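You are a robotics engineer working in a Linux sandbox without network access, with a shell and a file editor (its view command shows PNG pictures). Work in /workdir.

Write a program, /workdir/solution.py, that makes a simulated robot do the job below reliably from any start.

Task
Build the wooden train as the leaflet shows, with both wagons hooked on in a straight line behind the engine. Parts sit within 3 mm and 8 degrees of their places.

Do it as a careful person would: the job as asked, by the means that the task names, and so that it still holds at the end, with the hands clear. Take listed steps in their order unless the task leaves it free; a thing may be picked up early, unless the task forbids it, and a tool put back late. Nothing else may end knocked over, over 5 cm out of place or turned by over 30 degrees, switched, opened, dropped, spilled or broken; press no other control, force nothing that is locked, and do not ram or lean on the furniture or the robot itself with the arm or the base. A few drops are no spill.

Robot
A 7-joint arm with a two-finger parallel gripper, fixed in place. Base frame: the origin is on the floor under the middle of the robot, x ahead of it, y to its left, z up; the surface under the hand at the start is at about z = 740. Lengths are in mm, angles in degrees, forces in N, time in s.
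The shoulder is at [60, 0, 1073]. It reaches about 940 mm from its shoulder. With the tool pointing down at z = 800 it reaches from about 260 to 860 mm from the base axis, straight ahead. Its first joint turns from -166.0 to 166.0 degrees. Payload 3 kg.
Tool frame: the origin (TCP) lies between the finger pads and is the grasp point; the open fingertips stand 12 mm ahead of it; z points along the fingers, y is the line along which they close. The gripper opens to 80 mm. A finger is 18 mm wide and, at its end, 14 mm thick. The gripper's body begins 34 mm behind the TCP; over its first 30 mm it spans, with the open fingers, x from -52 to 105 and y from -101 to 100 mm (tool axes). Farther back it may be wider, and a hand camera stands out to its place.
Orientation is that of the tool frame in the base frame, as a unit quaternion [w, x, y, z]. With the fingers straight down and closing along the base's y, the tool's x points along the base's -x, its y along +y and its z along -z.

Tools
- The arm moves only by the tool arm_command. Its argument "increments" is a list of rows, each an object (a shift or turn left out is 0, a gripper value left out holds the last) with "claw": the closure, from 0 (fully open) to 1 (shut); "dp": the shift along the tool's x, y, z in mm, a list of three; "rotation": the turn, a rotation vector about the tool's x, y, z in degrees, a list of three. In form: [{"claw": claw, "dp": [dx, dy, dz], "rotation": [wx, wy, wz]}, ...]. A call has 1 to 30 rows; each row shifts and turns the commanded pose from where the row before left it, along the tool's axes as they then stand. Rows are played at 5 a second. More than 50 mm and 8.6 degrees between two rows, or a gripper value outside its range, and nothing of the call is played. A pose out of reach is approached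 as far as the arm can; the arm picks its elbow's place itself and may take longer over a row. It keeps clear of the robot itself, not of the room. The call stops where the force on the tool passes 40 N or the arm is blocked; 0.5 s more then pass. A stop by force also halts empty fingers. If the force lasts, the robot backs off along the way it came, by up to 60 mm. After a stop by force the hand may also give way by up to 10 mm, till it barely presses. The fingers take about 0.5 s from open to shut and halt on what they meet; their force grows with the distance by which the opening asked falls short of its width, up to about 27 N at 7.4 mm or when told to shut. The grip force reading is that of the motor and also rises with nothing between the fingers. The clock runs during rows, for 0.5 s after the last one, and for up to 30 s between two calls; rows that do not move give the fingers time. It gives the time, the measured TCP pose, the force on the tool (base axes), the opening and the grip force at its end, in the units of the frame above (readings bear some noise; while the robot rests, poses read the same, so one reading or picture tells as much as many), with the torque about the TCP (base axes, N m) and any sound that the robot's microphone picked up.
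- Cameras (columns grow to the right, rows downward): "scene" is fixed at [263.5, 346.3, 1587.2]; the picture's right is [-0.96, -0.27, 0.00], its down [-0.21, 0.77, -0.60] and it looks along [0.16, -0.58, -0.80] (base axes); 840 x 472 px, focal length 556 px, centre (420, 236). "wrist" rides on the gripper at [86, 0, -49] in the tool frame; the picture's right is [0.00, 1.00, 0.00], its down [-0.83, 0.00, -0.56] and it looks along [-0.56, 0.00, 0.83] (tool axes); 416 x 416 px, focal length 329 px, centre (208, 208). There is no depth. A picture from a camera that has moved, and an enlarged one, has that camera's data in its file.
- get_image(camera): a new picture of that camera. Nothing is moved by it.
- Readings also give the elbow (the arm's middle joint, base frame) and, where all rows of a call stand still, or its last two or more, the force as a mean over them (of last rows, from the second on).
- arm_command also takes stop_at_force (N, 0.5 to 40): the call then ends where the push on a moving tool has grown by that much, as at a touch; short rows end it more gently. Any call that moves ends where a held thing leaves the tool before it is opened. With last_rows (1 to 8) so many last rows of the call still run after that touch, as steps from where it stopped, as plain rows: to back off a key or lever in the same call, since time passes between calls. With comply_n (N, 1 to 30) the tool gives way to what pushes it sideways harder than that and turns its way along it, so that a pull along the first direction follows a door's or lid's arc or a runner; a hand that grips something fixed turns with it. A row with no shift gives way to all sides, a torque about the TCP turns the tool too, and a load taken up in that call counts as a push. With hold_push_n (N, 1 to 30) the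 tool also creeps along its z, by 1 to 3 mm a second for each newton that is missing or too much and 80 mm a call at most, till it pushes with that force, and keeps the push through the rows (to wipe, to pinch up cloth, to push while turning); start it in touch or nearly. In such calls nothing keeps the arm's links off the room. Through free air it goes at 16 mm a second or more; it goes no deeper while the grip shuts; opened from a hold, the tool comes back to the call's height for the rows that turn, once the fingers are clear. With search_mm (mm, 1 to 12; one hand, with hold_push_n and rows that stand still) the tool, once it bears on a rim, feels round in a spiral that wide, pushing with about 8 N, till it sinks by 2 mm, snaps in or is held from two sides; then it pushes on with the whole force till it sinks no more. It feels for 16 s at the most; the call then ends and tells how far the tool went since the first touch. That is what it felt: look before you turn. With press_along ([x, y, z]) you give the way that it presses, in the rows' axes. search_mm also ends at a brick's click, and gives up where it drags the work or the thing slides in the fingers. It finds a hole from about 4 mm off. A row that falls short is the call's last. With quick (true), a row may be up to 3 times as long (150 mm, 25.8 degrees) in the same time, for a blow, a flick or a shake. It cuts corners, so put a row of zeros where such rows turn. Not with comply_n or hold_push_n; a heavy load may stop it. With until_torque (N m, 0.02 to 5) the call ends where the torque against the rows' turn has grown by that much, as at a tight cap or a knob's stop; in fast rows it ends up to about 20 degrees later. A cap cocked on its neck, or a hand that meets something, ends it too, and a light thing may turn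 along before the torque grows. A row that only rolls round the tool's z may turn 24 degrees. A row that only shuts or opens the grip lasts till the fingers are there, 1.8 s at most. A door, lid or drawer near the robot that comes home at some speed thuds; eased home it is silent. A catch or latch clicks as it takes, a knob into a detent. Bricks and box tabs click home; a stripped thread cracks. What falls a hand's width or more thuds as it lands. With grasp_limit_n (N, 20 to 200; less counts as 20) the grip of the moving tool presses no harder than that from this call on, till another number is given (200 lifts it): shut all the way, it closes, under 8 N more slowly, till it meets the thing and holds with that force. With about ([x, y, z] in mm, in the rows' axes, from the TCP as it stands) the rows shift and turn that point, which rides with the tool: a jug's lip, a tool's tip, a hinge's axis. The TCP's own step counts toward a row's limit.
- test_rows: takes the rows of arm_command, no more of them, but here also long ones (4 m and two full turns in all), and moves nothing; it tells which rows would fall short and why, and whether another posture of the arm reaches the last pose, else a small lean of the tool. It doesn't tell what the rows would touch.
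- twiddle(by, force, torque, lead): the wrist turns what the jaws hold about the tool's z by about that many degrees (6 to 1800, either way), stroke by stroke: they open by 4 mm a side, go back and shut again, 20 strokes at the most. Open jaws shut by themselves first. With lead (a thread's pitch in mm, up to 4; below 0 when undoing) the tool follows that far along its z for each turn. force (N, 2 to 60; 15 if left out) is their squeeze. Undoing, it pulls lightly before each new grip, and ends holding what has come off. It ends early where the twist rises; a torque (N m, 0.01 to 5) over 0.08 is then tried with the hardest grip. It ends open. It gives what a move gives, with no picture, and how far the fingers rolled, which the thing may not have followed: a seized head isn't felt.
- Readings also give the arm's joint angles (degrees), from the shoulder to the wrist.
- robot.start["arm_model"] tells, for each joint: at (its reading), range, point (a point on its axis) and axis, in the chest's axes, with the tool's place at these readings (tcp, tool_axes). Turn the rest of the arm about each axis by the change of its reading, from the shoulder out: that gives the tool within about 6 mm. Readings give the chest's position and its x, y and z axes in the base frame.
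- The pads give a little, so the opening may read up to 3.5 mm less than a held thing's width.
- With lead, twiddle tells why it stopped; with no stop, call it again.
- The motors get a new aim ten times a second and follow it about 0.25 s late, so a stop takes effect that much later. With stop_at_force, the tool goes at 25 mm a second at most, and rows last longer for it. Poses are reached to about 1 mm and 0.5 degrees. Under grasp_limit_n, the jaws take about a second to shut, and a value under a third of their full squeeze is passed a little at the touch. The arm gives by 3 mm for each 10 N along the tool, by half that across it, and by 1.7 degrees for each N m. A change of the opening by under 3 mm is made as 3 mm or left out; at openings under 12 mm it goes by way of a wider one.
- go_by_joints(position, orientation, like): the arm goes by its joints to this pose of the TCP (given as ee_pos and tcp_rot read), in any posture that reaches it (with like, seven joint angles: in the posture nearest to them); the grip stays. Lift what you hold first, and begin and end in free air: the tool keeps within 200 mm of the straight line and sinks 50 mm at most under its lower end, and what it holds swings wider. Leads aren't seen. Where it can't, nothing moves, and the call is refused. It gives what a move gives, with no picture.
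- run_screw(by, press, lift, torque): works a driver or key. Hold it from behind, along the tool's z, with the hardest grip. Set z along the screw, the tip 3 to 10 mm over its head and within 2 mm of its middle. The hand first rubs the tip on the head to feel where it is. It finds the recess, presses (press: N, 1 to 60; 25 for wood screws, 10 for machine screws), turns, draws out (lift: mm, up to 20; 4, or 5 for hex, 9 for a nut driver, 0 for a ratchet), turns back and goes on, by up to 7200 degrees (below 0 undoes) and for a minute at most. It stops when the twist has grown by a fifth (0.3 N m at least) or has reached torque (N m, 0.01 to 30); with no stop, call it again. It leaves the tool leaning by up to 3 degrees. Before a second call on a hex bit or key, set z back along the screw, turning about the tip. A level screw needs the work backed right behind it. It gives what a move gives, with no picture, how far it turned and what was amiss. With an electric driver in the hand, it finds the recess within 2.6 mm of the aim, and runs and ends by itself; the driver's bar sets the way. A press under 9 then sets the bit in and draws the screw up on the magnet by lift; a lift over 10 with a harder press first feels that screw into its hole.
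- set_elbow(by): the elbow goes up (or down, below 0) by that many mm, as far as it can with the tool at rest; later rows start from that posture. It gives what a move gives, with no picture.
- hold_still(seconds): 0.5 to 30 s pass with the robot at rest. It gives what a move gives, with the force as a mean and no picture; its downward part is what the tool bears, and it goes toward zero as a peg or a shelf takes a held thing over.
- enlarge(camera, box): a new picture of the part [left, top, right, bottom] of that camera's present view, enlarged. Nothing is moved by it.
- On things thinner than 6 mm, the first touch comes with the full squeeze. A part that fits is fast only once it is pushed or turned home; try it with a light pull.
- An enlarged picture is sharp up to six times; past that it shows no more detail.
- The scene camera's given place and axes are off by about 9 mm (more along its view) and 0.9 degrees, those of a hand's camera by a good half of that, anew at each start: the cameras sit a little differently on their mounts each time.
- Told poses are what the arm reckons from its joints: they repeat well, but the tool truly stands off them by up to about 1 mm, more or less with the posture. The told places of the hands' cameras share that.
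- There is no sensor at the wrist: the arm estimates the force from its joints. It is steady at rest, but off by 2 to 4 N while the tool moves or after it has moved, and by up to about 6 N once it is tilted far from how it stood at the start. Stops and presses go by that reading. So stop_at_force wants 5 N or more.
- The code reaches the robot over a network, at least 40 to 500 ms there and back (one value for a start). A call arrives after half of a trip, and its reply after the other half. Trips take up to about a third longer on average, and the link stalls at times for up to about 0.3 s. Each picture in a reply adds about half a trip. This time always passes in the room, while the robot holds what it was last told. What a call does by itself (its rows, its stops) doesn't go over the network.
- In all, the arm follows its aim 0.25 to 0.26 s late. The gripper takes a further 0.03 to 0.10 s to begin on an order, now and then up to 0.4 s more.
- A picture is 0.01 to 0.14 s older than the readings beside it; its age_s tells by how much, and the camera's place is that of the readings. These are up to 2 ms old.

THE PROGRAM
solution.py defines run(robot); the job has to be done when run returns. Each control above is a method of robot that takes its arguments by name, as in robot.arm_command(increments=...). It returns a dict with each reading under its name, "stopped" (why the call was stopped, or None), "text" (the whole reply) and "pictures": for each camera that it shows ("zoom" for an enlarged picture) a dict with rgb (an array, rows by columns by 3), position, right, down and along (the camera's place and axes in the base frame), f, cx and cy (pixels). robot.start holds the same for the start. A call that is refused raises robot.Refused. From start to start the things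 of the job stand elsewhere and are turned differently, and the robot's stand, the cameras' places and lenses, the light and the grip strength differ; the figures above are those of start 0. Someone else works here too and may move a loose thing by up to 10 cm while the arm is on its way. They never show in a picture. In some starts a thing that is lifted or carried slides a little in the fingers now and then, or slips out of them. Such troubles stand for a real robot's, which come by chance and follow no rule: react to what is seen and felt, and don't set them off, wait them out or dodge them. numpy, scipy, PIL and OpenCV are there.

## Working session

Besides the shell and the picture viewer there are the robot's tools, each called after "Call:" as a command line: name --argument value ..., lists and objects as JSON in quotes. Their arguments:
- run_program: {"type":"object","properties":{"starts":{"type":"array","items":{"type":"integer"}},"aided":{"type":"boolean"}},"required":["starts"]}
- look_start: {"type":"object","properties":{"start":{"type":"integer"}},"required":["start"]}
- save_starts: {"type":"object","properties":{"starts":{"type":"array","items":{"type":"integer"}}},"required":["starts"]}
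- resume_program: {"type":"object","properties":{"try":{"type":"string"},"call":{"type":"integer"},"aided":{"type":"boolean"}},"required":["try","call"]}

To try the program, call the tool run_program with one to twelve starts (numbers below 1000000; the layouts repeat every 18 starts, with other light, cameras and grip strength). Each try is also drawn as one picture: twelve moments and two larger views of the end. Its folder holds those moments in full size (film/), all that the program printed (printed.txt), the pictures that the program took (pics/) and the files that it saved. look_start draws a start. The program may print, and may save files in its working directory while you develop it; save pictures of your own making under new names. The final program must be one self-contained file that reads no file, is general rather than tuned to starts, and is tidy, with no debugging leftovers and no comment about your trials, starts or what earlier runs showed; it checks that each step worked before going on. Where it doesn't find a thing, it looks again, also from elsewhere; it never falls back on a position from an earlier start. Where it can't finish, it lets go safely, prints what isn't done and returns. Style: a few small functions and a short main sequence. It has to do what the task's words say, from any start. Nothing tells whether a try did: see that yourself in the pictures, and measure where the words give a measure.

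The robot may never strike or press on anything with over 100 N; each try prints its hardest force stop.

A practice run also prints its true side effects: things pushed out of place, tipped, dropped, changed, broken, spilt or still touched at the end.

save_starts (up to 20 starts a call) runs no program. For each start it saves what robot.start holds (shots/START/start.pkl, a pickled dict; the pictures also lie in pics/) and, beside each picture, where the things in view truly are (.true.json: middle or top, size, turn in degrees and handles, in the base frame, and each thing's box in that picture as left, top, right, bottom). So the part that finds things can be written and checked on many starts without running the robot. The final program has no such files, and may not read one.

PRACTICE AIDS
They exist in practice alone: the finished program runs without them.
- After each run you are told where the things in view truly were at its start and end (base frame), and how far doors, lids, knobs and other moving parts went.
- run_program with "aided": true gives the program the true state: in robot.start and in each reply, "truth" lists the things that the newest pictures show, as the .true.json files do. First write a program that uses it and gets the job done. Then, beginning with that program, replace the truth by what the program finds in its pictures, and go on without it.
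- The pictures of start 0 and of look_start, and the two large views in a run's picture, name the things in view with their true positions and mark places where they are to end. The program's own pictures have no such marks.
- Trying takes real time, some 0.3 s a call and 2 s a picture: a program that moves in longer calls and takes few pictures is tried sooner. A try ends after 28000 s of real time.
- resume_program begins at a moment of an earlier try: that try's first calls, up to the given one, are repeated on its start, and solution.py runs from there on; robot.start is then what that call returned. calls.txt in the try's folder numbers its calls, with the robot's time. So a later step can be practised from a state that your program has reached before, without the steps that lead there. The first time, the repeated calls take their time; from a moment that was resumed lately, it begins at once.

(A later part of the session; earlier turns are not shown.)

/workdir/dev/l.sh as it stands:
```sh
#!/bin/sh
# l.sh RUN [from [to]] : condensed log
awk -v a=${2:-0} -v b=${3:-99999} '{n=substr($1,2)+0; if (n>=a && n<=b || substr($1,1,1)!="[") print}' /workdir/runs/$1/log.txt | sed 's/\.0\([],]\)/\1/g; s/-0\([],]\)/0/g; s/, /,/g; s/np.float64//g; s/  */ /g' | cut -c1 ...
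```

```bash
cd /workdir; dev/l.sh 053_start14 92 165 | cut -c1-150; echo; dev/l.sh 053_start15 97 115 | cut -c1-150 | head -22
```

```text
[92 t168] locate engine v[38] [-0.2,0.2,-0.7,0 -0.1,-0.3] sup [0.88] ov [0.93] sh 1.00
[92 t168] load [38] boiler 0.73/0.98,cab 0.98/0.99,roof 0.90/0.97
[92 t168] MOVE 3 dome seat cost 72 grip [0,0,26] 22 from [59,631,766,76,-6,-23] to [51,611,821,87,-1,-24]
[93 t171] jaws 35 34.6 0.1
[95 t175] travel [59,631,853,76,-6,-23] err [-0.4,0.2,-0.2,0.2,0,0 j [84.4,37.2,-22.8,102.3,-11.5,51.5,-62.5]
[96 t175] locate dome v[39] [0.5,0.9,0.1,0,0 -0.5] sup [1] ov [0.92] sh 1.00
[97 t178] close [-22.8,0.9,49.9,-0.2,0 0.5] err [-0.1,0.7,-0.3,0.1,0.1,-0.2]
[98 t178] locate dome v[39,40] [0 0.1,-0.1,0,0 0.4] sup [0.97] ov [0.92] sh 1.00
[99 t182] descend 32.0 fix [0 0.1,0.1,0.1,0 -0.3] err [-0.2,0.2,-0.6,0 0.1,0.2] F [-0.8,1.5,-0.5]
[100 t183] jaws 0 21.0 23.8
[101 t185] move [18.3,0,-41.1,0 0 0 err [-0.1,0,-0.2,0 0.1,0.2] F [-0.8,-0.1,-2.4] 
[102 t185] hold v41 [0,-0.2,-0.1,0,-0.1,0 sup 0.91/0.91 n 1 sh 0.40 w 21.0
[104 t189] travel [52,611,907,87,-1,-24] err [-0.1,0.3,-0.5,0,-0.2,0.2] j [78.5,26.6,-23.4,110.9,-17.8,49.6,-69]
[105 t189] hold v42 [-0.1,-0.2,-0.4,0,0,0] sup 0.88/0.88 n 1 sh 0.40 w 21.0
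[105 t189] locate engine v[42] [0.3,-0.5,0.4,0 0 0.1] sup [0.81] ov [0.93] sh 0.93
[106 t191] close [-26.2,0.5,58.7,0,-0.1,0 err [-0.4,0.1,-0.1,0,-0.1,0.2]
[107 t191] hold v43 [0 -0.2,-0.6,0,0 -0.1] sup 0.91/0.91 n 1 sh 0.40 w 21.0
[107 t191] locate engine v[42,43] [-0.1,0.1,-0.3,0,0.1,0 sup [0.8] ov [0.96] sh 0.93
[108 t195] descend 24 TOUCH 3.4 fix [0,0 0.1,0.1,0 -0.1] err [0.9,0 -3.4,-0.2,-0.2,0.3] F [-1.9,-0.8,2.2]
[109 t195] hold v44 [0 -0.2,-0.6,0,0 -0.1] hidden
[109 t195] lowered True dome [1.2,0.5,-0.2,0.1,-0.2,-0.3]
[110 t196] jaws 35 35.1 0.1
[111 t198] move [28.2,-0.1,-63,0 0 0 err [-0.4,0.2,-0.8,0 -0.1,0.3] F [-1.8,-1.5,-1.6] 
[112 t198] locate engine v[45] [0.2,0.3,-0.1,0,0 -0.3] sup [0.72] ov [0.87] sh 1.00
[112 t198] load [45] boiler 0.91/0.92,roof 0.84/0.96,dome 0.00/0.06
[114 t205] travel [51,579,914,-3,0,0 err [-0.1,-0.2,-0.5,-0.1,0 0.2] j [50.4,17.1,1,120.8,-0.3,42,3.4]
[117 t214] travel [51,643,914,177,0 0] err [-0.6,-0.7,-0.6,0,-0.4,-0.2] j [49.5,26.5,1.7,105.6,-1,48.1,-176.8]
[119 t220] travel [49,589,914,49,0,0] err [-0.7,0.7,-0.2,0.1,0.1,0 j [68.2,19.8,-19.7,118.2,9.4,43.5,-55.6]
[120 t220] locate engine v[46,47,48] [0,0,0.2,0 0 0 sup [0.66] ov [0.8] sh 1.00
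[120 t220] load [46,47,48] boiler 0.85/0.98,boiler 0.88/1.00,boiler 0.81/0.92,cab 0.58/0.96,cab 0.61/0.97,cab 0.88/0.92,roof 0.77/0.94,roof 0.83/0.95,
[120 t220] TROUBLE not in its seat: dome v48 [0.04,0.05] [0.8]
[121 t222] jaws 80 80.0 0.0
[123 t227] travel [49,548,992,0 -15,0] err [0.2,0.1,0.3,0,0.2,0 j [48,13.3,1.1,110.8,-0.2,71.1,0.2]
[125 t232] travel [47,583,994,72,-6,-19] err [0.3,-0.1,-0.1,-0.1,-0.2,0.2] j [46.5,15,6.3,109.7,-21.7,65.4,-55.3]
[127 t238] travel [51,583,994,-72,-6,19] err [0.3,0.1,0.1,-0.2,0.2,0.2] j [45.2,14.9,0.5,110,20.4,64.7,56.5]
[128 t238] find dome 3 [(0.87,373,546,751,112,1),(0.68,370,560,740,1,0),(0.67,367,559,740,-1,0)]
[129 t244] travel [61,631,859,0 -5,0] err [-0.1,0.3,0.2,-0.1,0,0] j [54.1,32.6,7.8,104.5,-5.6,48.3,3.7]
[131 t249] travel [60,641,859,91,0,-5] err [-0.7,-0.3,-0.2,0.1,0.1,0] j [42.9,33.6,19.9,106,-23.3,44.1,-74.5]
[133 t256] travel [62,639,859,-81,-1,5] err [0.1,0 0.2,-0.1,-0.1,0.1] j [65.5,31.9,-4.4,106.3,10.5,42.9,72.8]
[134 t256] find dome 3 [(0.92,372,545,751,108,1),(0.56,358,586,751,-53,1),(0.56,358,586,751,-64,1)]
[134 t256] parking dome 54 [297.9,544.4,751.1,86.3,56.5,-86.3]
[134 t256] MOVE 3 dome PARK cost 54 grip [-6,0,28] 22 from [62,647,757,46,-19,-19] to [66,566,757,180,27,0]
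[135 t264] jaws 35 35.1 0.1
[136 t270] travel [62,647,841,46,-19,-19] err [-0.9,0.4,0.1,0,0.2,-0.1] j [61.4,46.2,7.2,82.4,-23.3,74.8,-29.5]
[137 t270] locate dome v[55] [0 0 0.2,0.4,0 0 sup [0.95] ov [0.81] sh 1.00
[138 t272] close [-25.1,-0.2,48.9,-0.2,0 0.4] err [-0.2,0.3,-0.4,0,0.2,0]
[139 t272] locate dome v[55,56] [-0.2,-0.1,-0.1,-0.1,0 0 sup [0.99] ov [0.84] sh 1.00
[140 t275] descend 29.4 fix [0.1,0 -0.1,0,0 -0.1] err [-1,0.2,0.2,-0.1,0.2,0.1] F [-1,1,0.8]
[141 t277] jaws 0 20.8 24.1
[142 t278] move [20.4,0 -40.1,0,0,0 err [-1,0.3,0.2,-0.1,0.2,0.1] F [-0.9,0.7,-1.8] 
[143 t278] hold v57 [0,-0.2,0 0.2,-0.1,0 sup 0.90/0.90 n 1 sh 0.86 w 20.8
[145 t289] travel [66,565,816,180,27,0 err [0.2,-0.1,0.8,0 -0.1,0 j [73.1,29.1,-13.4,135.5,-35.8,-13.9,-146.6]
[146 t289] hold v58 [0.2,-0.2,0,0.1,0.1,0 sup 0.95/0.95 n 1 sh 0.86 w 20.8
[147 t291] close [-18.2,0 35.3,0 -0.2,0] err [0 0.4,0.6,0.2,0.2,-0.1]
[148 t291] hold v59 [0,-0.1,-0.1,0.3,0,0 sup 0.92/0.92 n 1 sh 0.86 w 20.8
[149 t294] descend 23 TOUCH 3.0 fix [-0.2,0.1,0.2,0.1,0.1,-0.2] err [1.7,-0.3,-2.4,0.1,-0.1,0 F [-1.4,-0.3,0.6]
[150 t294] hold v60 [-0.3,-0.2,-0.1,0 0 0 sup 0.92/0.92 n 1 sh 0.86 w 20.8
[150 t294] lowered True dome [-0.3,-0.2,0.1,-0.3,-0.1,0
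[151 t296] jaws 35 34.9 0.1
[152 t298] move [36.6,0.1,-71.1,0 0 0] err [-0.1,-0.1,0.3,0.1,-0.1,0 F [0.3,2,-1.2] 
[153 t298] locate dome v[61] [0.1,1.1,-0.1,0,0.1,0] sup [0.97] ov [0.87] sh 1.00
[153 t298] MOVE 3 dome seat cost 97 grip [-6,0,28] 22 from [66,567,757,0,24,0] to [52,611,823,86,-4,-66]
[154 t300] jaws 35 34.9 0.0
[157 t312] travel [66,567,841,0,24,0] err [-0.2,1,0 -0.2,-0.3,0.2] j [66.3,23.2,1.3,138.1,6.9,-5.6,-6.2]
[158 t312] locate dome v[62] [0,-0.2,1.1,-0.2,0,0] sup [0.99] ov [0.92] sh 1.00
[158 t312] strangers [[195,975,750],[819,1684,750],[208,1644,750]]
[159 t314] close [23.4,0.1,49.8,-0.1,0 -0.2] err [0.2,0,0.3,-0.1,0.1,0.1]
[160 t314] locate dome v[62,63] [0.3,0 -0.4,-0.2,0,0 sup [1] ov [0.89] sh 1.00
[161 t318] descend 29.6 fix [-0.2,-0.1,0.5,-0.1,0 -0.2] err [-0.3,0.4,0.4,0 0.1,0.3] F [-0.5,0,0.6]
[162 t319] jaws 0 21.0 23.8
[163 t321] move [-18.3,0,-41.1,0 0,0 err [0.1,0.3,0.3,0 0.1,0.3] F [-0.9,-0.1,-3.3] 
[164 t321] hold v64 [0,0,0,0 0,0 SLID [-0.9,0.2,-1.1,0.2,2.3,0.1] sup 0.97/0.65 n 28 sh 0.54 w 21.0
[164 t321] TROUBLE no clear way for the hand v64 [0.29,0.22] [0.89]
[165 t323] move [-6.6,0,-14.9,0 0,0 err [0.1,-0.1,0.1,0 0.1,0.3] F [-0.6,-0.5,-2.1] 

[97 t182] jaws 0 20.7 32.8
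[98 t184] move [0 0 -45,0,0 0] err [-1,-0.4,-1.5,0,0.2,0.1] F [1,-2.3,-0.1] 
[99 t184] hold v42 [0 0.1,-0.9,0.1,0 0.1] sup 1.00/1.00 n 1 sh 0.43 w 20.7
[100 t188] travel [52,536,908,99,0,0 err [-0.6,0.1,-1.6,0,-0.2,0.1] j [56.2,11.5,-3.7,130,1,38.4,-99.3]
[101 t188] hold v43 [0 0 -0.9,0,0 0 sup 1.00/1.00 n 1 sh 0.43 w 20.7
[101 t188] locate engine v[43] [0.4,0.1,-0.4,0,-0.1,0 sup [0.84] ov [0.89] sh 0.96
[102 t190] close [0,0.2,65.4,-0.1,0.1,-0.1] err [-0.8,0.2,-1.2,0.1,-0.2,0.2]
[103 t190] hold v44 [0 0 -1,0,-0.1,0 sup 1.00/1.00 n 1 sh 0.43 w 20.7
[103 t190] locate engine v[43,44] [0.1,0.1,0.1,0,0 0] sup [0.79] ov [0.93] sh 0.95
[104 t194] descend 24 fix [0,-0.1,-0.3,0.1,0.1,0 err [-0.5,-0.6,-4,0.1,-0.3,0.2] F [-0.8,-3.8,4.7]
[105 t194] hold v45 [0 0 -1,0,-0.1,0 hidden
[105 t194] lowered True dome [1.7,-0.4,-0.1,-0.1,-0.3,-0.2]
[106 t196] jaws 35 35.0 0.1
[107 t198] move [0.5,-0.1,-69,0,0,0 err [-0.2,0.2,-1.4,0.1,-0.3,0.2] F [-0.4,-0.4,-0.4] 
[108 t198] TROUBLE the engine is not where it was v46 [0.14] [0.54]
[109 t200] jaws 80 79.6 0.1
[110 t205] travel [52,495,991,0,-15,0 err [1.1,0.4,-1.5,0.2,-0.2,0 j [56.5,4.3,-4.1,122.9,0.2,67.7,-0.2]
[112 t209] travel [50,529,994,72,-6,-19] err [0.1,0.6,-1.6,0 0 0] j [55.7,6.3,0.2,121.7,-20.9,62,-54.9]
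[114 t216] travel [54,529,994,-72,-6,19] err [0.7,0.1,-1.5,-0.3,0 -0.2] j [60.1,6.3,-11.5,121.7,22.3,62.1,53.9]
[115 t216] LOST engine
[115 t216] Traceback (most recent call last):
 File "solution.py",line 1714,in run
```

```bash
cd /workdir; dev/l.sh 053_start8 125 166 | grep -E "MOVE|descend|lowered|load|jaws|locate eng"| cut -c1-150; echo; dev/l.sh 053_start13 137 180 | grep -E "MOVE|descend|lowered|load|jaws|locate eng"| cut -c1-150; dev/l.sh 053_start13 180 300 | grep -E "load|LOST|find"
```

```text
[126 t221] descend 32.0 fix [-0.1,0.1,0.1,0 0 -0.9] err [0.2,-0.2,-0.2,-0.1,0.1,0.1] F [-2,0.1,2.8]
[127 t222] jaws 0 20.9 27.6
[131 t229] locate engine v[53] [0,0,-0.6,0,0.2,0.2] sup [0.8] ov [0.93] sh 0.94
[133 t231] locate engine v[53,54] [0.1,-0.4,0.2,-0.2,0,-0.2] sup [0.81] ov [0.95] sh 0.93
[134 t234] descend 24 TOUCH 4.6 fix [0.1,-0.4,-0.1,-0.1,-0.1,0.2] err [-0.2,-0.1,-4.7,0.2,0,-0.1] F [-2,-0.8,2.9]
[135 t234] lowered True dome [-0.4,-0.3,0.9,-0.1,0 0]
[136 t236] jaws 35 34.8 0.0
[138 t237] locate engine v[56] [0,0.3,0 0.1,-0.1,0.1] sup [0.75] ov [0.91] sh 0.93
[138 t237] load [56] boiler 0.84/0.86,cab 0.92/1.00,roof 0.86/0.96,dome 0.58/0.98
[138 t237] MOVE 4 chimney seat cost 0 grip [0,0,37] 24 from [18,566,777,104,0 0] to [-10,460,832,97,0,0
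[139 t239] jaws 37 37.8 0.1
[145 t249] descend 32.2 fix [-0.1,0.1,0.1,0,0 -0.1] err [0.2,-0.3,0 0.1,-0.2,0.1] F [-2.2,-0.8,2]
[146 t250] jaws 0 23.3 27.3
[150 t256] locate engine v[60] [0,-0.1,-0.3,0.1,-0.2,0.2] sup [0.64] ov [0.92] sh 0.79
[152 t258] locate engine v[60,61] [0.2,-0.2,0.3,-0.2,0.3,-0.1] sup [0.6] ov [0.94] sh 0.79
[153 t261] descend 24 TOUCH 4.6 fix [0.6,-0.1,-0.6,-0.4,-0.4,0.1] err [-0.1,-0.5,-4.5,0.1,-0.1,0 F [-2,0.1,1.9]
[154 t261] lowered True chimney [-0.5,-0.7,0.2,-0.1,-0.1,0.1]
[155 t262] jaws 37 37.4 0.0
[157 t264] locate engine v[63] [0,0.1,0.1,0.2,-0.2,0.3] sup [0.53] ov [0.81] sh 0.81
[157 t264] load [63] boiler 0.84/0.99,roof 0.91/0.96,dome 0.56/0.99,chimne 0.05/0.11
[164 t283] locate engine v[64,65,66] [-0.2,0.1,0.3,0 0.1,-0.2] sup [0.65] ov [0.79] sh 1.00
[164 t283] load [64,65,66] boiler 0.79/0.99,boiler 0.87/0.96,boiler 0.81/1.00,cab 0.57/0.96,cab 0.63/0.96,cab 0.92/0.94,roof 0.83/0.90,roof 0.80/0.92,
[165 t285] jaws 80 80.1 0.0

[137 t232] locate engine v[56] [1.8,0,-1.2,0.1,-0.5,-0.1] sup [0.82] ov [0.92] sh 1.00
[137 t232] load [56] boiler 0.80/0.95,cab 0.98/1.00,roof 0.86/0.95
[137 t232] MOVE 3 dome seat cost 35 grip [0,0,26] 22 from [68,684,766,98,0 0] to [41,629,822,97,0,0]
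[138 t233] jaws 35 35.3 0.0
[144 t243] descend 32.0 fix [0 0.1,0.4,0,0,0.4] err [-0.3,-0.2,0.3,-0.1,-0.1,-0.1] F [1.5,0.2,-1.3]
[145 t244] jaws 0 20.8 39.0
[149 t250] locate engine v[60] [0 0.1,-0.5,0,0,0.1] sup [0.81] ov [0.92] sh 0.90
[151 t252] locate engine v[60,61] [0.2,-0.1,0,0 0 0] sup [0.82] ov [0.95] sh 0.90
[152 t255] descend 24 TOUCH 4.3 fix [0.1,-0.2,0.1,0.2,-0.1,0] err [0.2,-0.9,-4.3,-0.1,0.2,-0.1] F [-0.1,1.7,-0.6]
[153 t255] lowered True dome [0.6,-0.9,-0.1,0.1,0.1,0]
[154 t256] jaws 35 34.6 0.1
[156 t258] locate engine v[63] [0.2,0.1,0.4,0.1,0.1,-0.2] sup [0.75] ov [0.89] sh 0.90
[156 t258] load [63] boiler 0.81/0.86,cab 0.92/0.96,roof 0.75/0.97,dome 0.74/0.66
[156 t258] MOVE 4 chimney seat cost 3 grip [0,0,37] 24 from [42,716,777,167,0 0] to [44,626,832,94,0 0]
[157 t259] jaws 37 38.0 0.2
[163 t268] descend 32.2 fix [0.1,-0.1,-0.1,0,0,-0.8] err [0.3,-0.1,-0.1,-0.3,-0.1,0.1] F [1.2,0.6,-1.6]
[164 t269] jaws 0 23.4 39.2
[168 t275] locate engine v[67] [-0.3,-0.1,-0.2,-0.1,0.1,-0.2] sup [0.64] ov [0.89] sh 0.75
[170 t277] locate engine v[67,68] [0.1,0.3,0 0.1,0.1,0] sup [0.59] ov [0.93] sh 0.75
[171 t280] descend 24 TOUCH 5.1 fix [1.1,-0.1,-0.5,0.2,-0.9,0] err [0.3,-0.7,-5.2,-0.3,0.1,0 F [1,-0.1,-0.3]
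[172 t280] lowered True chimney [0.8,-0.3,0.9,0.5,0 0.3]
[173 t282] jaws 37 37.6 0.0
[175 t283] locate engine v[70] [-0.1,-0.2,-0.3,0 -0.1,0 sup [0.52] ov [0.86] sh 0.79
[175 t283] load [70] boiler 0.82/0.91,roof 0.86/0.98,dome 0.77/0.64,chimne 0.46/0.41
[183 t303] load [71,72,73] boiler 0.74/0.88,boiler 0.86/0.94,boiler 0.79/0.92,cab 0.61/0.93,cab 0.62/0.95,cab 0.88/0.91,roof 0.79/0.92,roof 0.79/0.90,roof 0.78/0.97,dome 
[254 t405] load [100] cab 0.89/0.97
[292 t458] load [114] orange 0.68/0.97
```

```bash
cd /workdir && wc src/*.py && cat src/00_head.py src/10_geometry.py src/20_parts.py src/25_steps.py
```

```text
   26   130   852 src/00_head.py
  144   683  5708 src/10_geometry.py
  177  1092  8238 src/20_parts.py
   21   135   886 src/25_steps.py
  225  1422 11374 src/30_vision.py
  191  1340 10659 src/35_find.py
  129   727  5663 src/40_arm.py
  313  1931 15232 src/50_plan.py
  284  1706 14699 src/60_eyes.py
  140   558  5038 src/70_job.py
 1650  9724 78349 total
"""Builds the wooden train of the leaflet.

Every part is a small geometric model that is found by its colour and then fitted to the edges
in the wrist camera's pictures. Grasps are planned against those models, the part's seat in the
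fingers and its place on the train are measured before each insertion, and each step is looked
at before the next begins. Lengths are in mm, angles in degrees, poses are 4x4 matrices.
"""
from collections import namedtuple
from functools import lru_cache
from itertools import islice, product

import cv2
import numpy as np
from numpy.linalg import inv, norm
from scipy.optimize import least_squares
from scipy.spatial import ConvexHull, cKDTree
from scipy.spatial.transform import Rotation

TABLE = 740.0
SHOULDER = np.array([60.0, 0.0, 1073.0])


class Trouble(Exception):
    """A step that did not work out."""


# ---------------------------------------------------------------- poses

def pose(position=(0, 0, 0), turn=(0, 0, 0)):
    """A 4x4 pose from a position and a rotation vector in degrees."""
    T = np.eye(4)
    T[:3, :3] = Rotation.from_rotvec(turn, degrees=True).as_matrix()
    T[:3, 3] = position
    return T


def shift(x=0.0, y=0.0, z=0.0):
    return pose((x, y, z))


def spin(x=0.0, y=0.0, z=0.0):
    return pose(turn=(x, y, z))


def raised(T, height):
    return shift(z=height) @ T


def apply(T, points):
    return np.asarray(points, float) @ T[:3, :3].T + T[:3, 3]


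def twist(T):
    """Position and rotation vector of a pose, as six numbers."""
    return np.r_[T[:3, 3], Rotation.from_matrix(T[:3, :3]).as_rotvec(degrees=True)]


def heading(T):
    return np.degrees(np.arctan2(T[1, 0], T[0, 0]))


def levelled(T):
    """The nearest pose that stands upright on the table."""
    return pose((*T[:2, 3], TABLE), (0, 0, heading(T)))


def differ(a, b):
    """Distance and angle between two poses."""
    step = twist(inv(a) @ b)
    return norm(step[:3]), norm(step[3:])


def wrap(angle):
    return (angle + 180.0) % 360.0 - 180.0


def unit(v):
    return v / np.maximum(norm(v, axis=-1, keepdims=True), 1e-9)


# ---------------------------------------------------------------- shapes

def circle(radius, x=0.0, y=0.0, z=0.0, n=24):
    a = np.linspace(0, 2 * np.pi, n, endpoint=False)
    return np.c_[x + radius * np.cos(a), y + radius * np.sin(a), np.full(n, float(z))]


def lathe(profile, x=0.0, y=0.0, n=24):
    """Corners of a turned solid whose profile is a list of (radius, height)."""
    return np.vstack([circle(r, x, y, z, n) for r, z in profile])


def box(xs, ys, zs, bevel=0.0):
    corners = np.array(list(product(xs, ys, zs)), float)
    inward = np.sign(corners.mean(0) - corners) * bevel
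    return np.vstack([corners + inward * (1 - axis) for axis in np.eye(3)])


class Shape:
    """A union of coloured convex solids, with the rims of its holes."""

    def __init__(self, solids, rims=()):
        self.colours = [colour for colour, _ in solids]
        self.rims = list(rims)
        hulls = [ConvexHull(corners) for _, corners in solids]
        self.corners = [hull.points[hull.vertices] for hull in hulls]
        self.planes = [np.unique(hull.equations.round(5), axis=0).astype(np.float32)
                       for hull in hulls]
        edges = [self._edges(hull) for hull in hulls] + [self._rim(rim) for rim in self.rims]
        self.edge, self.tangent, self.left, self.right = (np.vstack(e) for e in zip(*edges))
        self.sharp = np.sum(self.left * self.right, 1) < 0.3
        self.sharp |= np.all(self.left == self.right, 1)
        self.skin = self._skin(hulls)
        self.centre = (self.skin.min(0) + self.skin.max(0)) / 2
        self.radius = norm(self.skin - self.centre, axis=1).max()

    @staticmethod
    def _edges(hull):
        """Points along the hull's edges, their directions and the two faces' normals."""
        normals, spacing, rows = hull.equations[:, :3], max(1.5, hull.area ** 0.5 / 100), []
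        for i, j in product(range(len(normals)), range(3)):
            k = hull.neighbors[i, j]
            if k > i and normals[i] @ normals[k] < 0.9999:
                a, b = hull.points[np.delete(hull.simplices[i], j)]
                n = int(norm(b - a) / spacing) + 1
                rows += [(a + (b - a) * (s + 0.5) / n, b - a, normals[i], normals[k])
                         for s in range(n)]
        points, along, left, right = np.array(rows).transpose(1, 0, 2)
        return points, unit(along), left, right

    @staticmethod
    def _rim(rim):
        points, facing = rim
        normals = np.tile([0.0, 0.0, facing], (len(points), 1))
        return points, unit(np.roll(points, -1, 0) - np.roll(points, 1, 0)), normals, normals

    @staticmethod
    def _skin(hulls):
        """An even scatter of points over the surface."""
        points, spacing = [], max(3.0, max(hull.area for hull in hulls) ** 0.5 / 50)
        for hull in hulls:
            for corners in hull.points[hull.simplices]:
                n = int(norm(corners - np.roll(corners, 1, 0), axis=1).max() / spacing) + 1
                i, j = np.triu_indices(n + 1)
                points.append(np.c_[i, j - i, n - j] @ corners / n)
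        points = np.vstack(points)
        _, first = np.unique((points / spacing).round(), axis=0, return_index=True)
        return points[first]

    def joined(self, bodies):
        """This shape with other (shape, pose) bodies fixed to it."""
        bodies = [(self, np.eye(4))] + bodies
        return Shape([(colour, apply(T, corners)) for shape, T in bodies
                      for colour, corners in zip(shape.colours, shape.corners)],
                     [(apply(T, rim), facing) for shape, T in bodies for rim, facing in shape.rims])

    def hides(self, points, eye, margin=0.3):
        """Which points (shape's frame) are hidden from the eye by this shape?"""
        hidden = np.zeros(len(points), bool)
        rays = (points - eye).astype(np.float32)
        for planes, corners in zip(self.planes, self.corners):
            middle = corners.mean(0)
            aside = norm(np.cross(unit(rays), middle - eye), axis=1)
            near = np.flatnonzero(aside < norm(corners - middle, axis=1).max() + abs(margin))
            height = (planes[:, :3] @ eye + planes[:, 3] + margin).astype(np.float32)
            slope = rays[near] @ planes[:, :3].T
            t = -height / np.where(slope == 0, np.float32(1e-9), slope)
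            enter = np.where(slope < 0, t, 0).max(1)
            hidden[near] |= enter < np.where(slope >= 0, t, 1).min(1).clip(max=1)
        return hidden


def bounds(shape, T=np.eye(4)):
    """The box round a shape at the pose T."""
    corners = apply(T, np.vstack(shape.corners))
    return np.array([[corners.min(0), corners.max(0)]])


def landed(shape, T):
    """The pose T, raised or lowered till the shape's lowest corner is at height 0."""
    return raised(T, -bounds(shape, T)[0, 0, 2])


def peg(x, y, foot, top, radius=5.1):
    return 'wood', lathe([(radius, foot), (radius, top - 2.3), (radius - 1.8, top)], x, y, 16)


def chassis(colour, eye):
    """Solids and rims of a vehicle; x points to its rear, z = 0 is the table."""
    solids, rims = [], []
    for x, side in product((-37, 37), (-1, 1)):
        for paint, profile in (('black', [(16.7, 27.2), (16.7, 35.0)]),
                               ('wood', [(5.0, 34.0), (5.0, 35.8)])):
            u, v, w = lathe(profile).T
            solids.append((paint, np.c_[u + x, side * w, v + 16.8]))
    solids += [('wood', box((56, 86.7), (-9.9, 9.9), (12, 18.5), 0.6)), peg(77, 0, 18.5, 36.5, 3.9)]
    if eye:
        solids.append(('wood', box((-87.8, -56), (-11, 11), (22, 29.2))))
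        rims.append((circle(5.1, -77, 0, 29.2), 1))
    return solids + [(colour, box((-57.8, 57.8), (-26, 26), (12, 30), 2.2))], rims


def vehicle(colour, load, sockets=(), eye=True):
    solids, rims = chassis(colour, eye)
    return Shape(solids + load, rims + list(sockets))


def drilled(colour, corners, holes, top, radius=5.6):
    """One solid with upright through holes; top(y) is the height of its upper face."""
    rims = []
    for x, y in holes:
        upper = circle(radius, x, y)
        upper[:, 2] = top(upper[:, 1])
        rims += [(upper, 1), (circle(radius, x, y), -1)]
    return Shape([(colour, corners)], rims)


def block(colour, length, width, height, holes):
    corners = box((-length / 2, length / 2), (-width / 2, width / 2), (0, height))
    return drilled(colour, corners, holes, lambda y: height)


def extrude(ys, zs, length):
    return np.vstack([np.c_[np.full(len(ys), x), ys, zs] for x in (-length / 2, length / 2)])


def boiler():
    a = np.radians(np.linspace(-145, 145, 27))
    return drilled('red', extrude(22 * np.sin(a), 18 + 22 * np.cos(a), 69.6), [(-17, 0), (17, 0)],
                   lambda y: 18 + np.sqrt(22 ** 2 - y ** 2), 5.4)


def roof():
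    def top(y):
        return 14.9 - 4.9 * (y / 26.6) ** 2
    ys = np.linspace(-26.6, 26.6, 9)
    corners = extrude(np.r_[ys, -26.6, 26.6], np.r_[top(ys), 0, 0], 41.6)
    return drilled('black', corners, [(0, -12), (0, 12)], top, 5.7)


def ring(colour):
    corners = lathe([(15.6, 0), (17.1, 1.5), (17.1, 20.5), (15.6, 22)])
    return drilled(colour, corners, [(0, 0)], lambda y: 22, 5.5)


def turned(colour, *profiles, dowel=False):
    foot = [('wood', lathe([(3.8, 0), (5, 1.5), (5, 14)], n=16))] if dowel else []
    return Shape(foot + [(colour, lathe(profile)) for profile in profiles])


def leaflet():
    """The A3 sheet on its stand; x points from the middle of its foot to behind it."""
    return Shape([('white', apply(spin(y=-60), box((0, 297), (-210, 210), (-2, 1))))])


class Kind:
    """What is known of a sort of part.

    turn:  the least turn about its upright axis that leaves it the same (0 if it is round).
    grips: (point, azimuths of the hand, width, cost) for each way to hold it upright.
    falls: (turn, heights on its axis at which to hold it) for each other way it can rest.
    lean:  how far it may lean when it is let go, and still settle upright.
    """

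    def __init__(self, colour, shape, turn, grips=(), falls=(), lean=14):
        self.colour, self.shape, self.turn, self.grips = colour, shape, turn, grips
        self.falls, self.lean = falls, lean
        self.rests = [np.eye(4)] + [landed(shape, spin(*fall)) for fall, _ in falls]

    def rest(self, T):
        """The number of the rest that a pose is nearest to."""
        return int(np.argmax([rest[2, :3] @ T[2, :3] for rest in self.rests]))

    def grounded(self, T):
        """The nearest pose that rests on the table."""
        rest = self.rests[self.rest(T)]
        return levelled(T @ inv(rest)) @ rest


ACROSS, ALONG, AROUND = (0, 180), (90, 270), tuple(range(0, 360, 15))
ON_SIDE, ON_END, OVER = (90, 0, 0), (0, 90, 0), (180, 0, 0)
TILTS = (0, 12, -12, 24, -24, 35, -35, 45, -45, 53)


def grips(azimuths, width, heights, x=0.0, cost=0.0):
    """Grips at several heights, the first one preferred."""
    return [((x, 0, z), azimuths, width, cost + 2 * i) for i, z in enumerate(heights)]


def catalogue():
    two, three = [(-18.5, 0), (18.5, 0)], [(-37, 0), (0, 0), (37, 0)]
    as_block = (180, grips(ACROSS, 40, (16, 20, 25)) + grips(ALONG, 72, (16,), cost=25),
                [(ON_SIDE, [11]), (ON_END, [11])])
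    as_ring = 0, grips(AROUND, 34, (16, 20, 25)), [(ON_END, [11])]
    engine = vehicle('green', [peg(-36.5, 0, 30, 50.3), peg(-2.5, 0, 30, 50.3),
                               peg(37, -12, 30, 83.2), peg(37, 12, 30, 83.2)], eye=False)
    goods = vehicle('blue', [peg(x, y, 30, 85) for x, y in three])
    milk = vehicle('red', [('red', box((-55.8, 55.8), (-22, 22), (30, 41.8)))],
                   [(circle(13.7, x, y, 41.8, 40), 1) for x, y in three])
    churn = turned('white', [(11.2, 0), (13.1, 1.9), (13.1, 29.8), (7.7, 39)],
                   [(7.7, 39), (7.7, 42.8)], [(10.4, 42.8), (10.4, 46.3), (9.4, 47.3)])
    chimney = turned('black', [(9, 14), (9, 34.2)],
                     [(9, 34.2), (11.9, 39), (11.9, 44.2), (10.9, 45.2)], dowel=True)
    dome = turned('yellow', [(11.1, 14), (11.1, 24.8), (8.4, 31.2), (4, 34)], dowel=True)
    return {
        'engine': Kind('green', engine, 360, grips(ACROSS, 34, (58, 68), x=37)),
        'goods wagon': Kind('blue', goods, 360, grips(AROUND, 10, (60, 68, 76))),
        'milk wagon': Kind('red', milk, 360, grips(ACROSS, 52, (24, 29))),
        'plank': Kind('green', block('green', 110, 40, 12, three), 180, grips(ACROSS, 40, (14,))),
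        'boiler': Kind('red', boiler(), 180,
                       grips(ACROSS, 44, (23, 26)) + grips(ALONG, 70, (26,), cost=25),
                       [(ON_END, [18]), (OVER, [18])]),
        'orange block': Kind('orange', block('orange', 72, 40, 22, two), *as_block),
        'teal block': Kind('teal', block('teal', 72, 40, 22, two), *as_block),
        'spare plank': Kind('wood', block('wood', 100, 40, 16, [(-28, 0), (28, 0)]), 180),
        'cab': Kind('yellow', block('yellow', 35.6, 49.6, 44, [(0, -12), (0, 12)]), 180,
                    grips(ACROSS, 50, (28, 36)) + grips(ALONG, 36, (28, 36), cost=5),
                    [(ON_SIDE, [22, 32]), (ON_END, [22, 32])]),
        'roof': Kind('black', roof(), 180,
                     grips(ALONG, 42, (14,)) + grips(ACROSS, 54, (14,), cost=3),
                     [(ON_END, [7]), (OVER, [2])]),
        'white ring': Kind('white', ring('white'), *as_ring),
        'yellow ring': Kind('yellow', ring('yellow'), *as_ring),
        'churn': Kind('white', churn, 0, grips(AROUND, 26, (27, 32)), [(ON_END, [20, 27])]),
        'chimney': Kind('black', chimney, 0, grips(AROUND, 24, (37,)),
                        [((0, 83.4, 0), [39]), (OVER, [24])], 3),
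        'dome': Kind('yellow', dome, 0, grips(AROUND, 22, (26,)), [(ON_END, [21, 26])], 6),
        'lamp': Kind('orange', turned('orange', [(9.5, 0), (9.5, 32.4), (7.9, 34)]), 0,
                     grips(AROUND, 19, (25, 30, 34)), [(ON_END, [20, 28])]),
    }


def hand_boxes(opening):
    """The hand as boxes (low corner, high corner) in the tool frame; the fingers come first."""
    boxes = []
    for side in (-1, 1):
        boxes.append([(-9, 9), side * (opening / 2 + np.array([0, 14])), (-12, 12)])
        boxes.append([(-10.5, 10.5), side * (opening / 2 + np.array([6, 27])), (-34, -10)])
    boxes += [[(-22, 22), (-101, 101), (-58, -34)], [(-32, 32), (-104, 104), (-150, -58)],
              [(-53, -25), (-21, 21), (-90, -44)], [(70, 110), (-15, 15), (-80, -33)],
              [(25, 80), (-8, 8), (-105, -60)], [(-55, 55), (-55, 55), (-260, -105)]]
    return np.sort(np.array(boxes, float), axis=2).transpose(0, 2, 1)


@lru_cache(maxsize=None)
def fingers(opening):
    return Shape([('black', box(*corners.T)) for corners in hand_boxes(opening)[:4]])


# The leaflet's steps: part, the vehicle that takes it, its seat there, and how far it slides on.
STEPS = (
    ('boiler', 'engine', (-19.5, 0, 30), 20.3),
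    ('cab', 'engine', (37, 0, 30), 53.2),
    ('roof', 'engine', (37, 0, 74), 9.2),
    ('dome', 'engine', (-2.5, 0, 56), 14),
    ('chimney', 'engine', (-36.5, 0, 56), 14),
    ('goods wagon', 'engine', (154, 0, 0), 14.5),
    ('orange block', 'goods wagon', (-18.5, 0, 30), 55),
    ('white ring', 'goods wagon', (37, 0, 30), 55),
    ('yellow ring', 'goods wagon', (-37, 0, 52), 33),
    ('teal block', 'goods wagon', (18.5, 0, 52), 33),
    ('plank', 'goods wagon', (0, 0, 74), 11),
    ('milk wagon', 'goods wagon', (154, 0, 0), 14.5),
    ('churn', 'milk wagon', (-37, 0, 30), 12),
    ('churn', 'milk wagon', (0, 0, 30), 12),
    ('churn', 'milk wagon', (37, 0, 30), 12),
    ('lamp', 'milk wagon', (77, 0, 18.5), 18),
)
```

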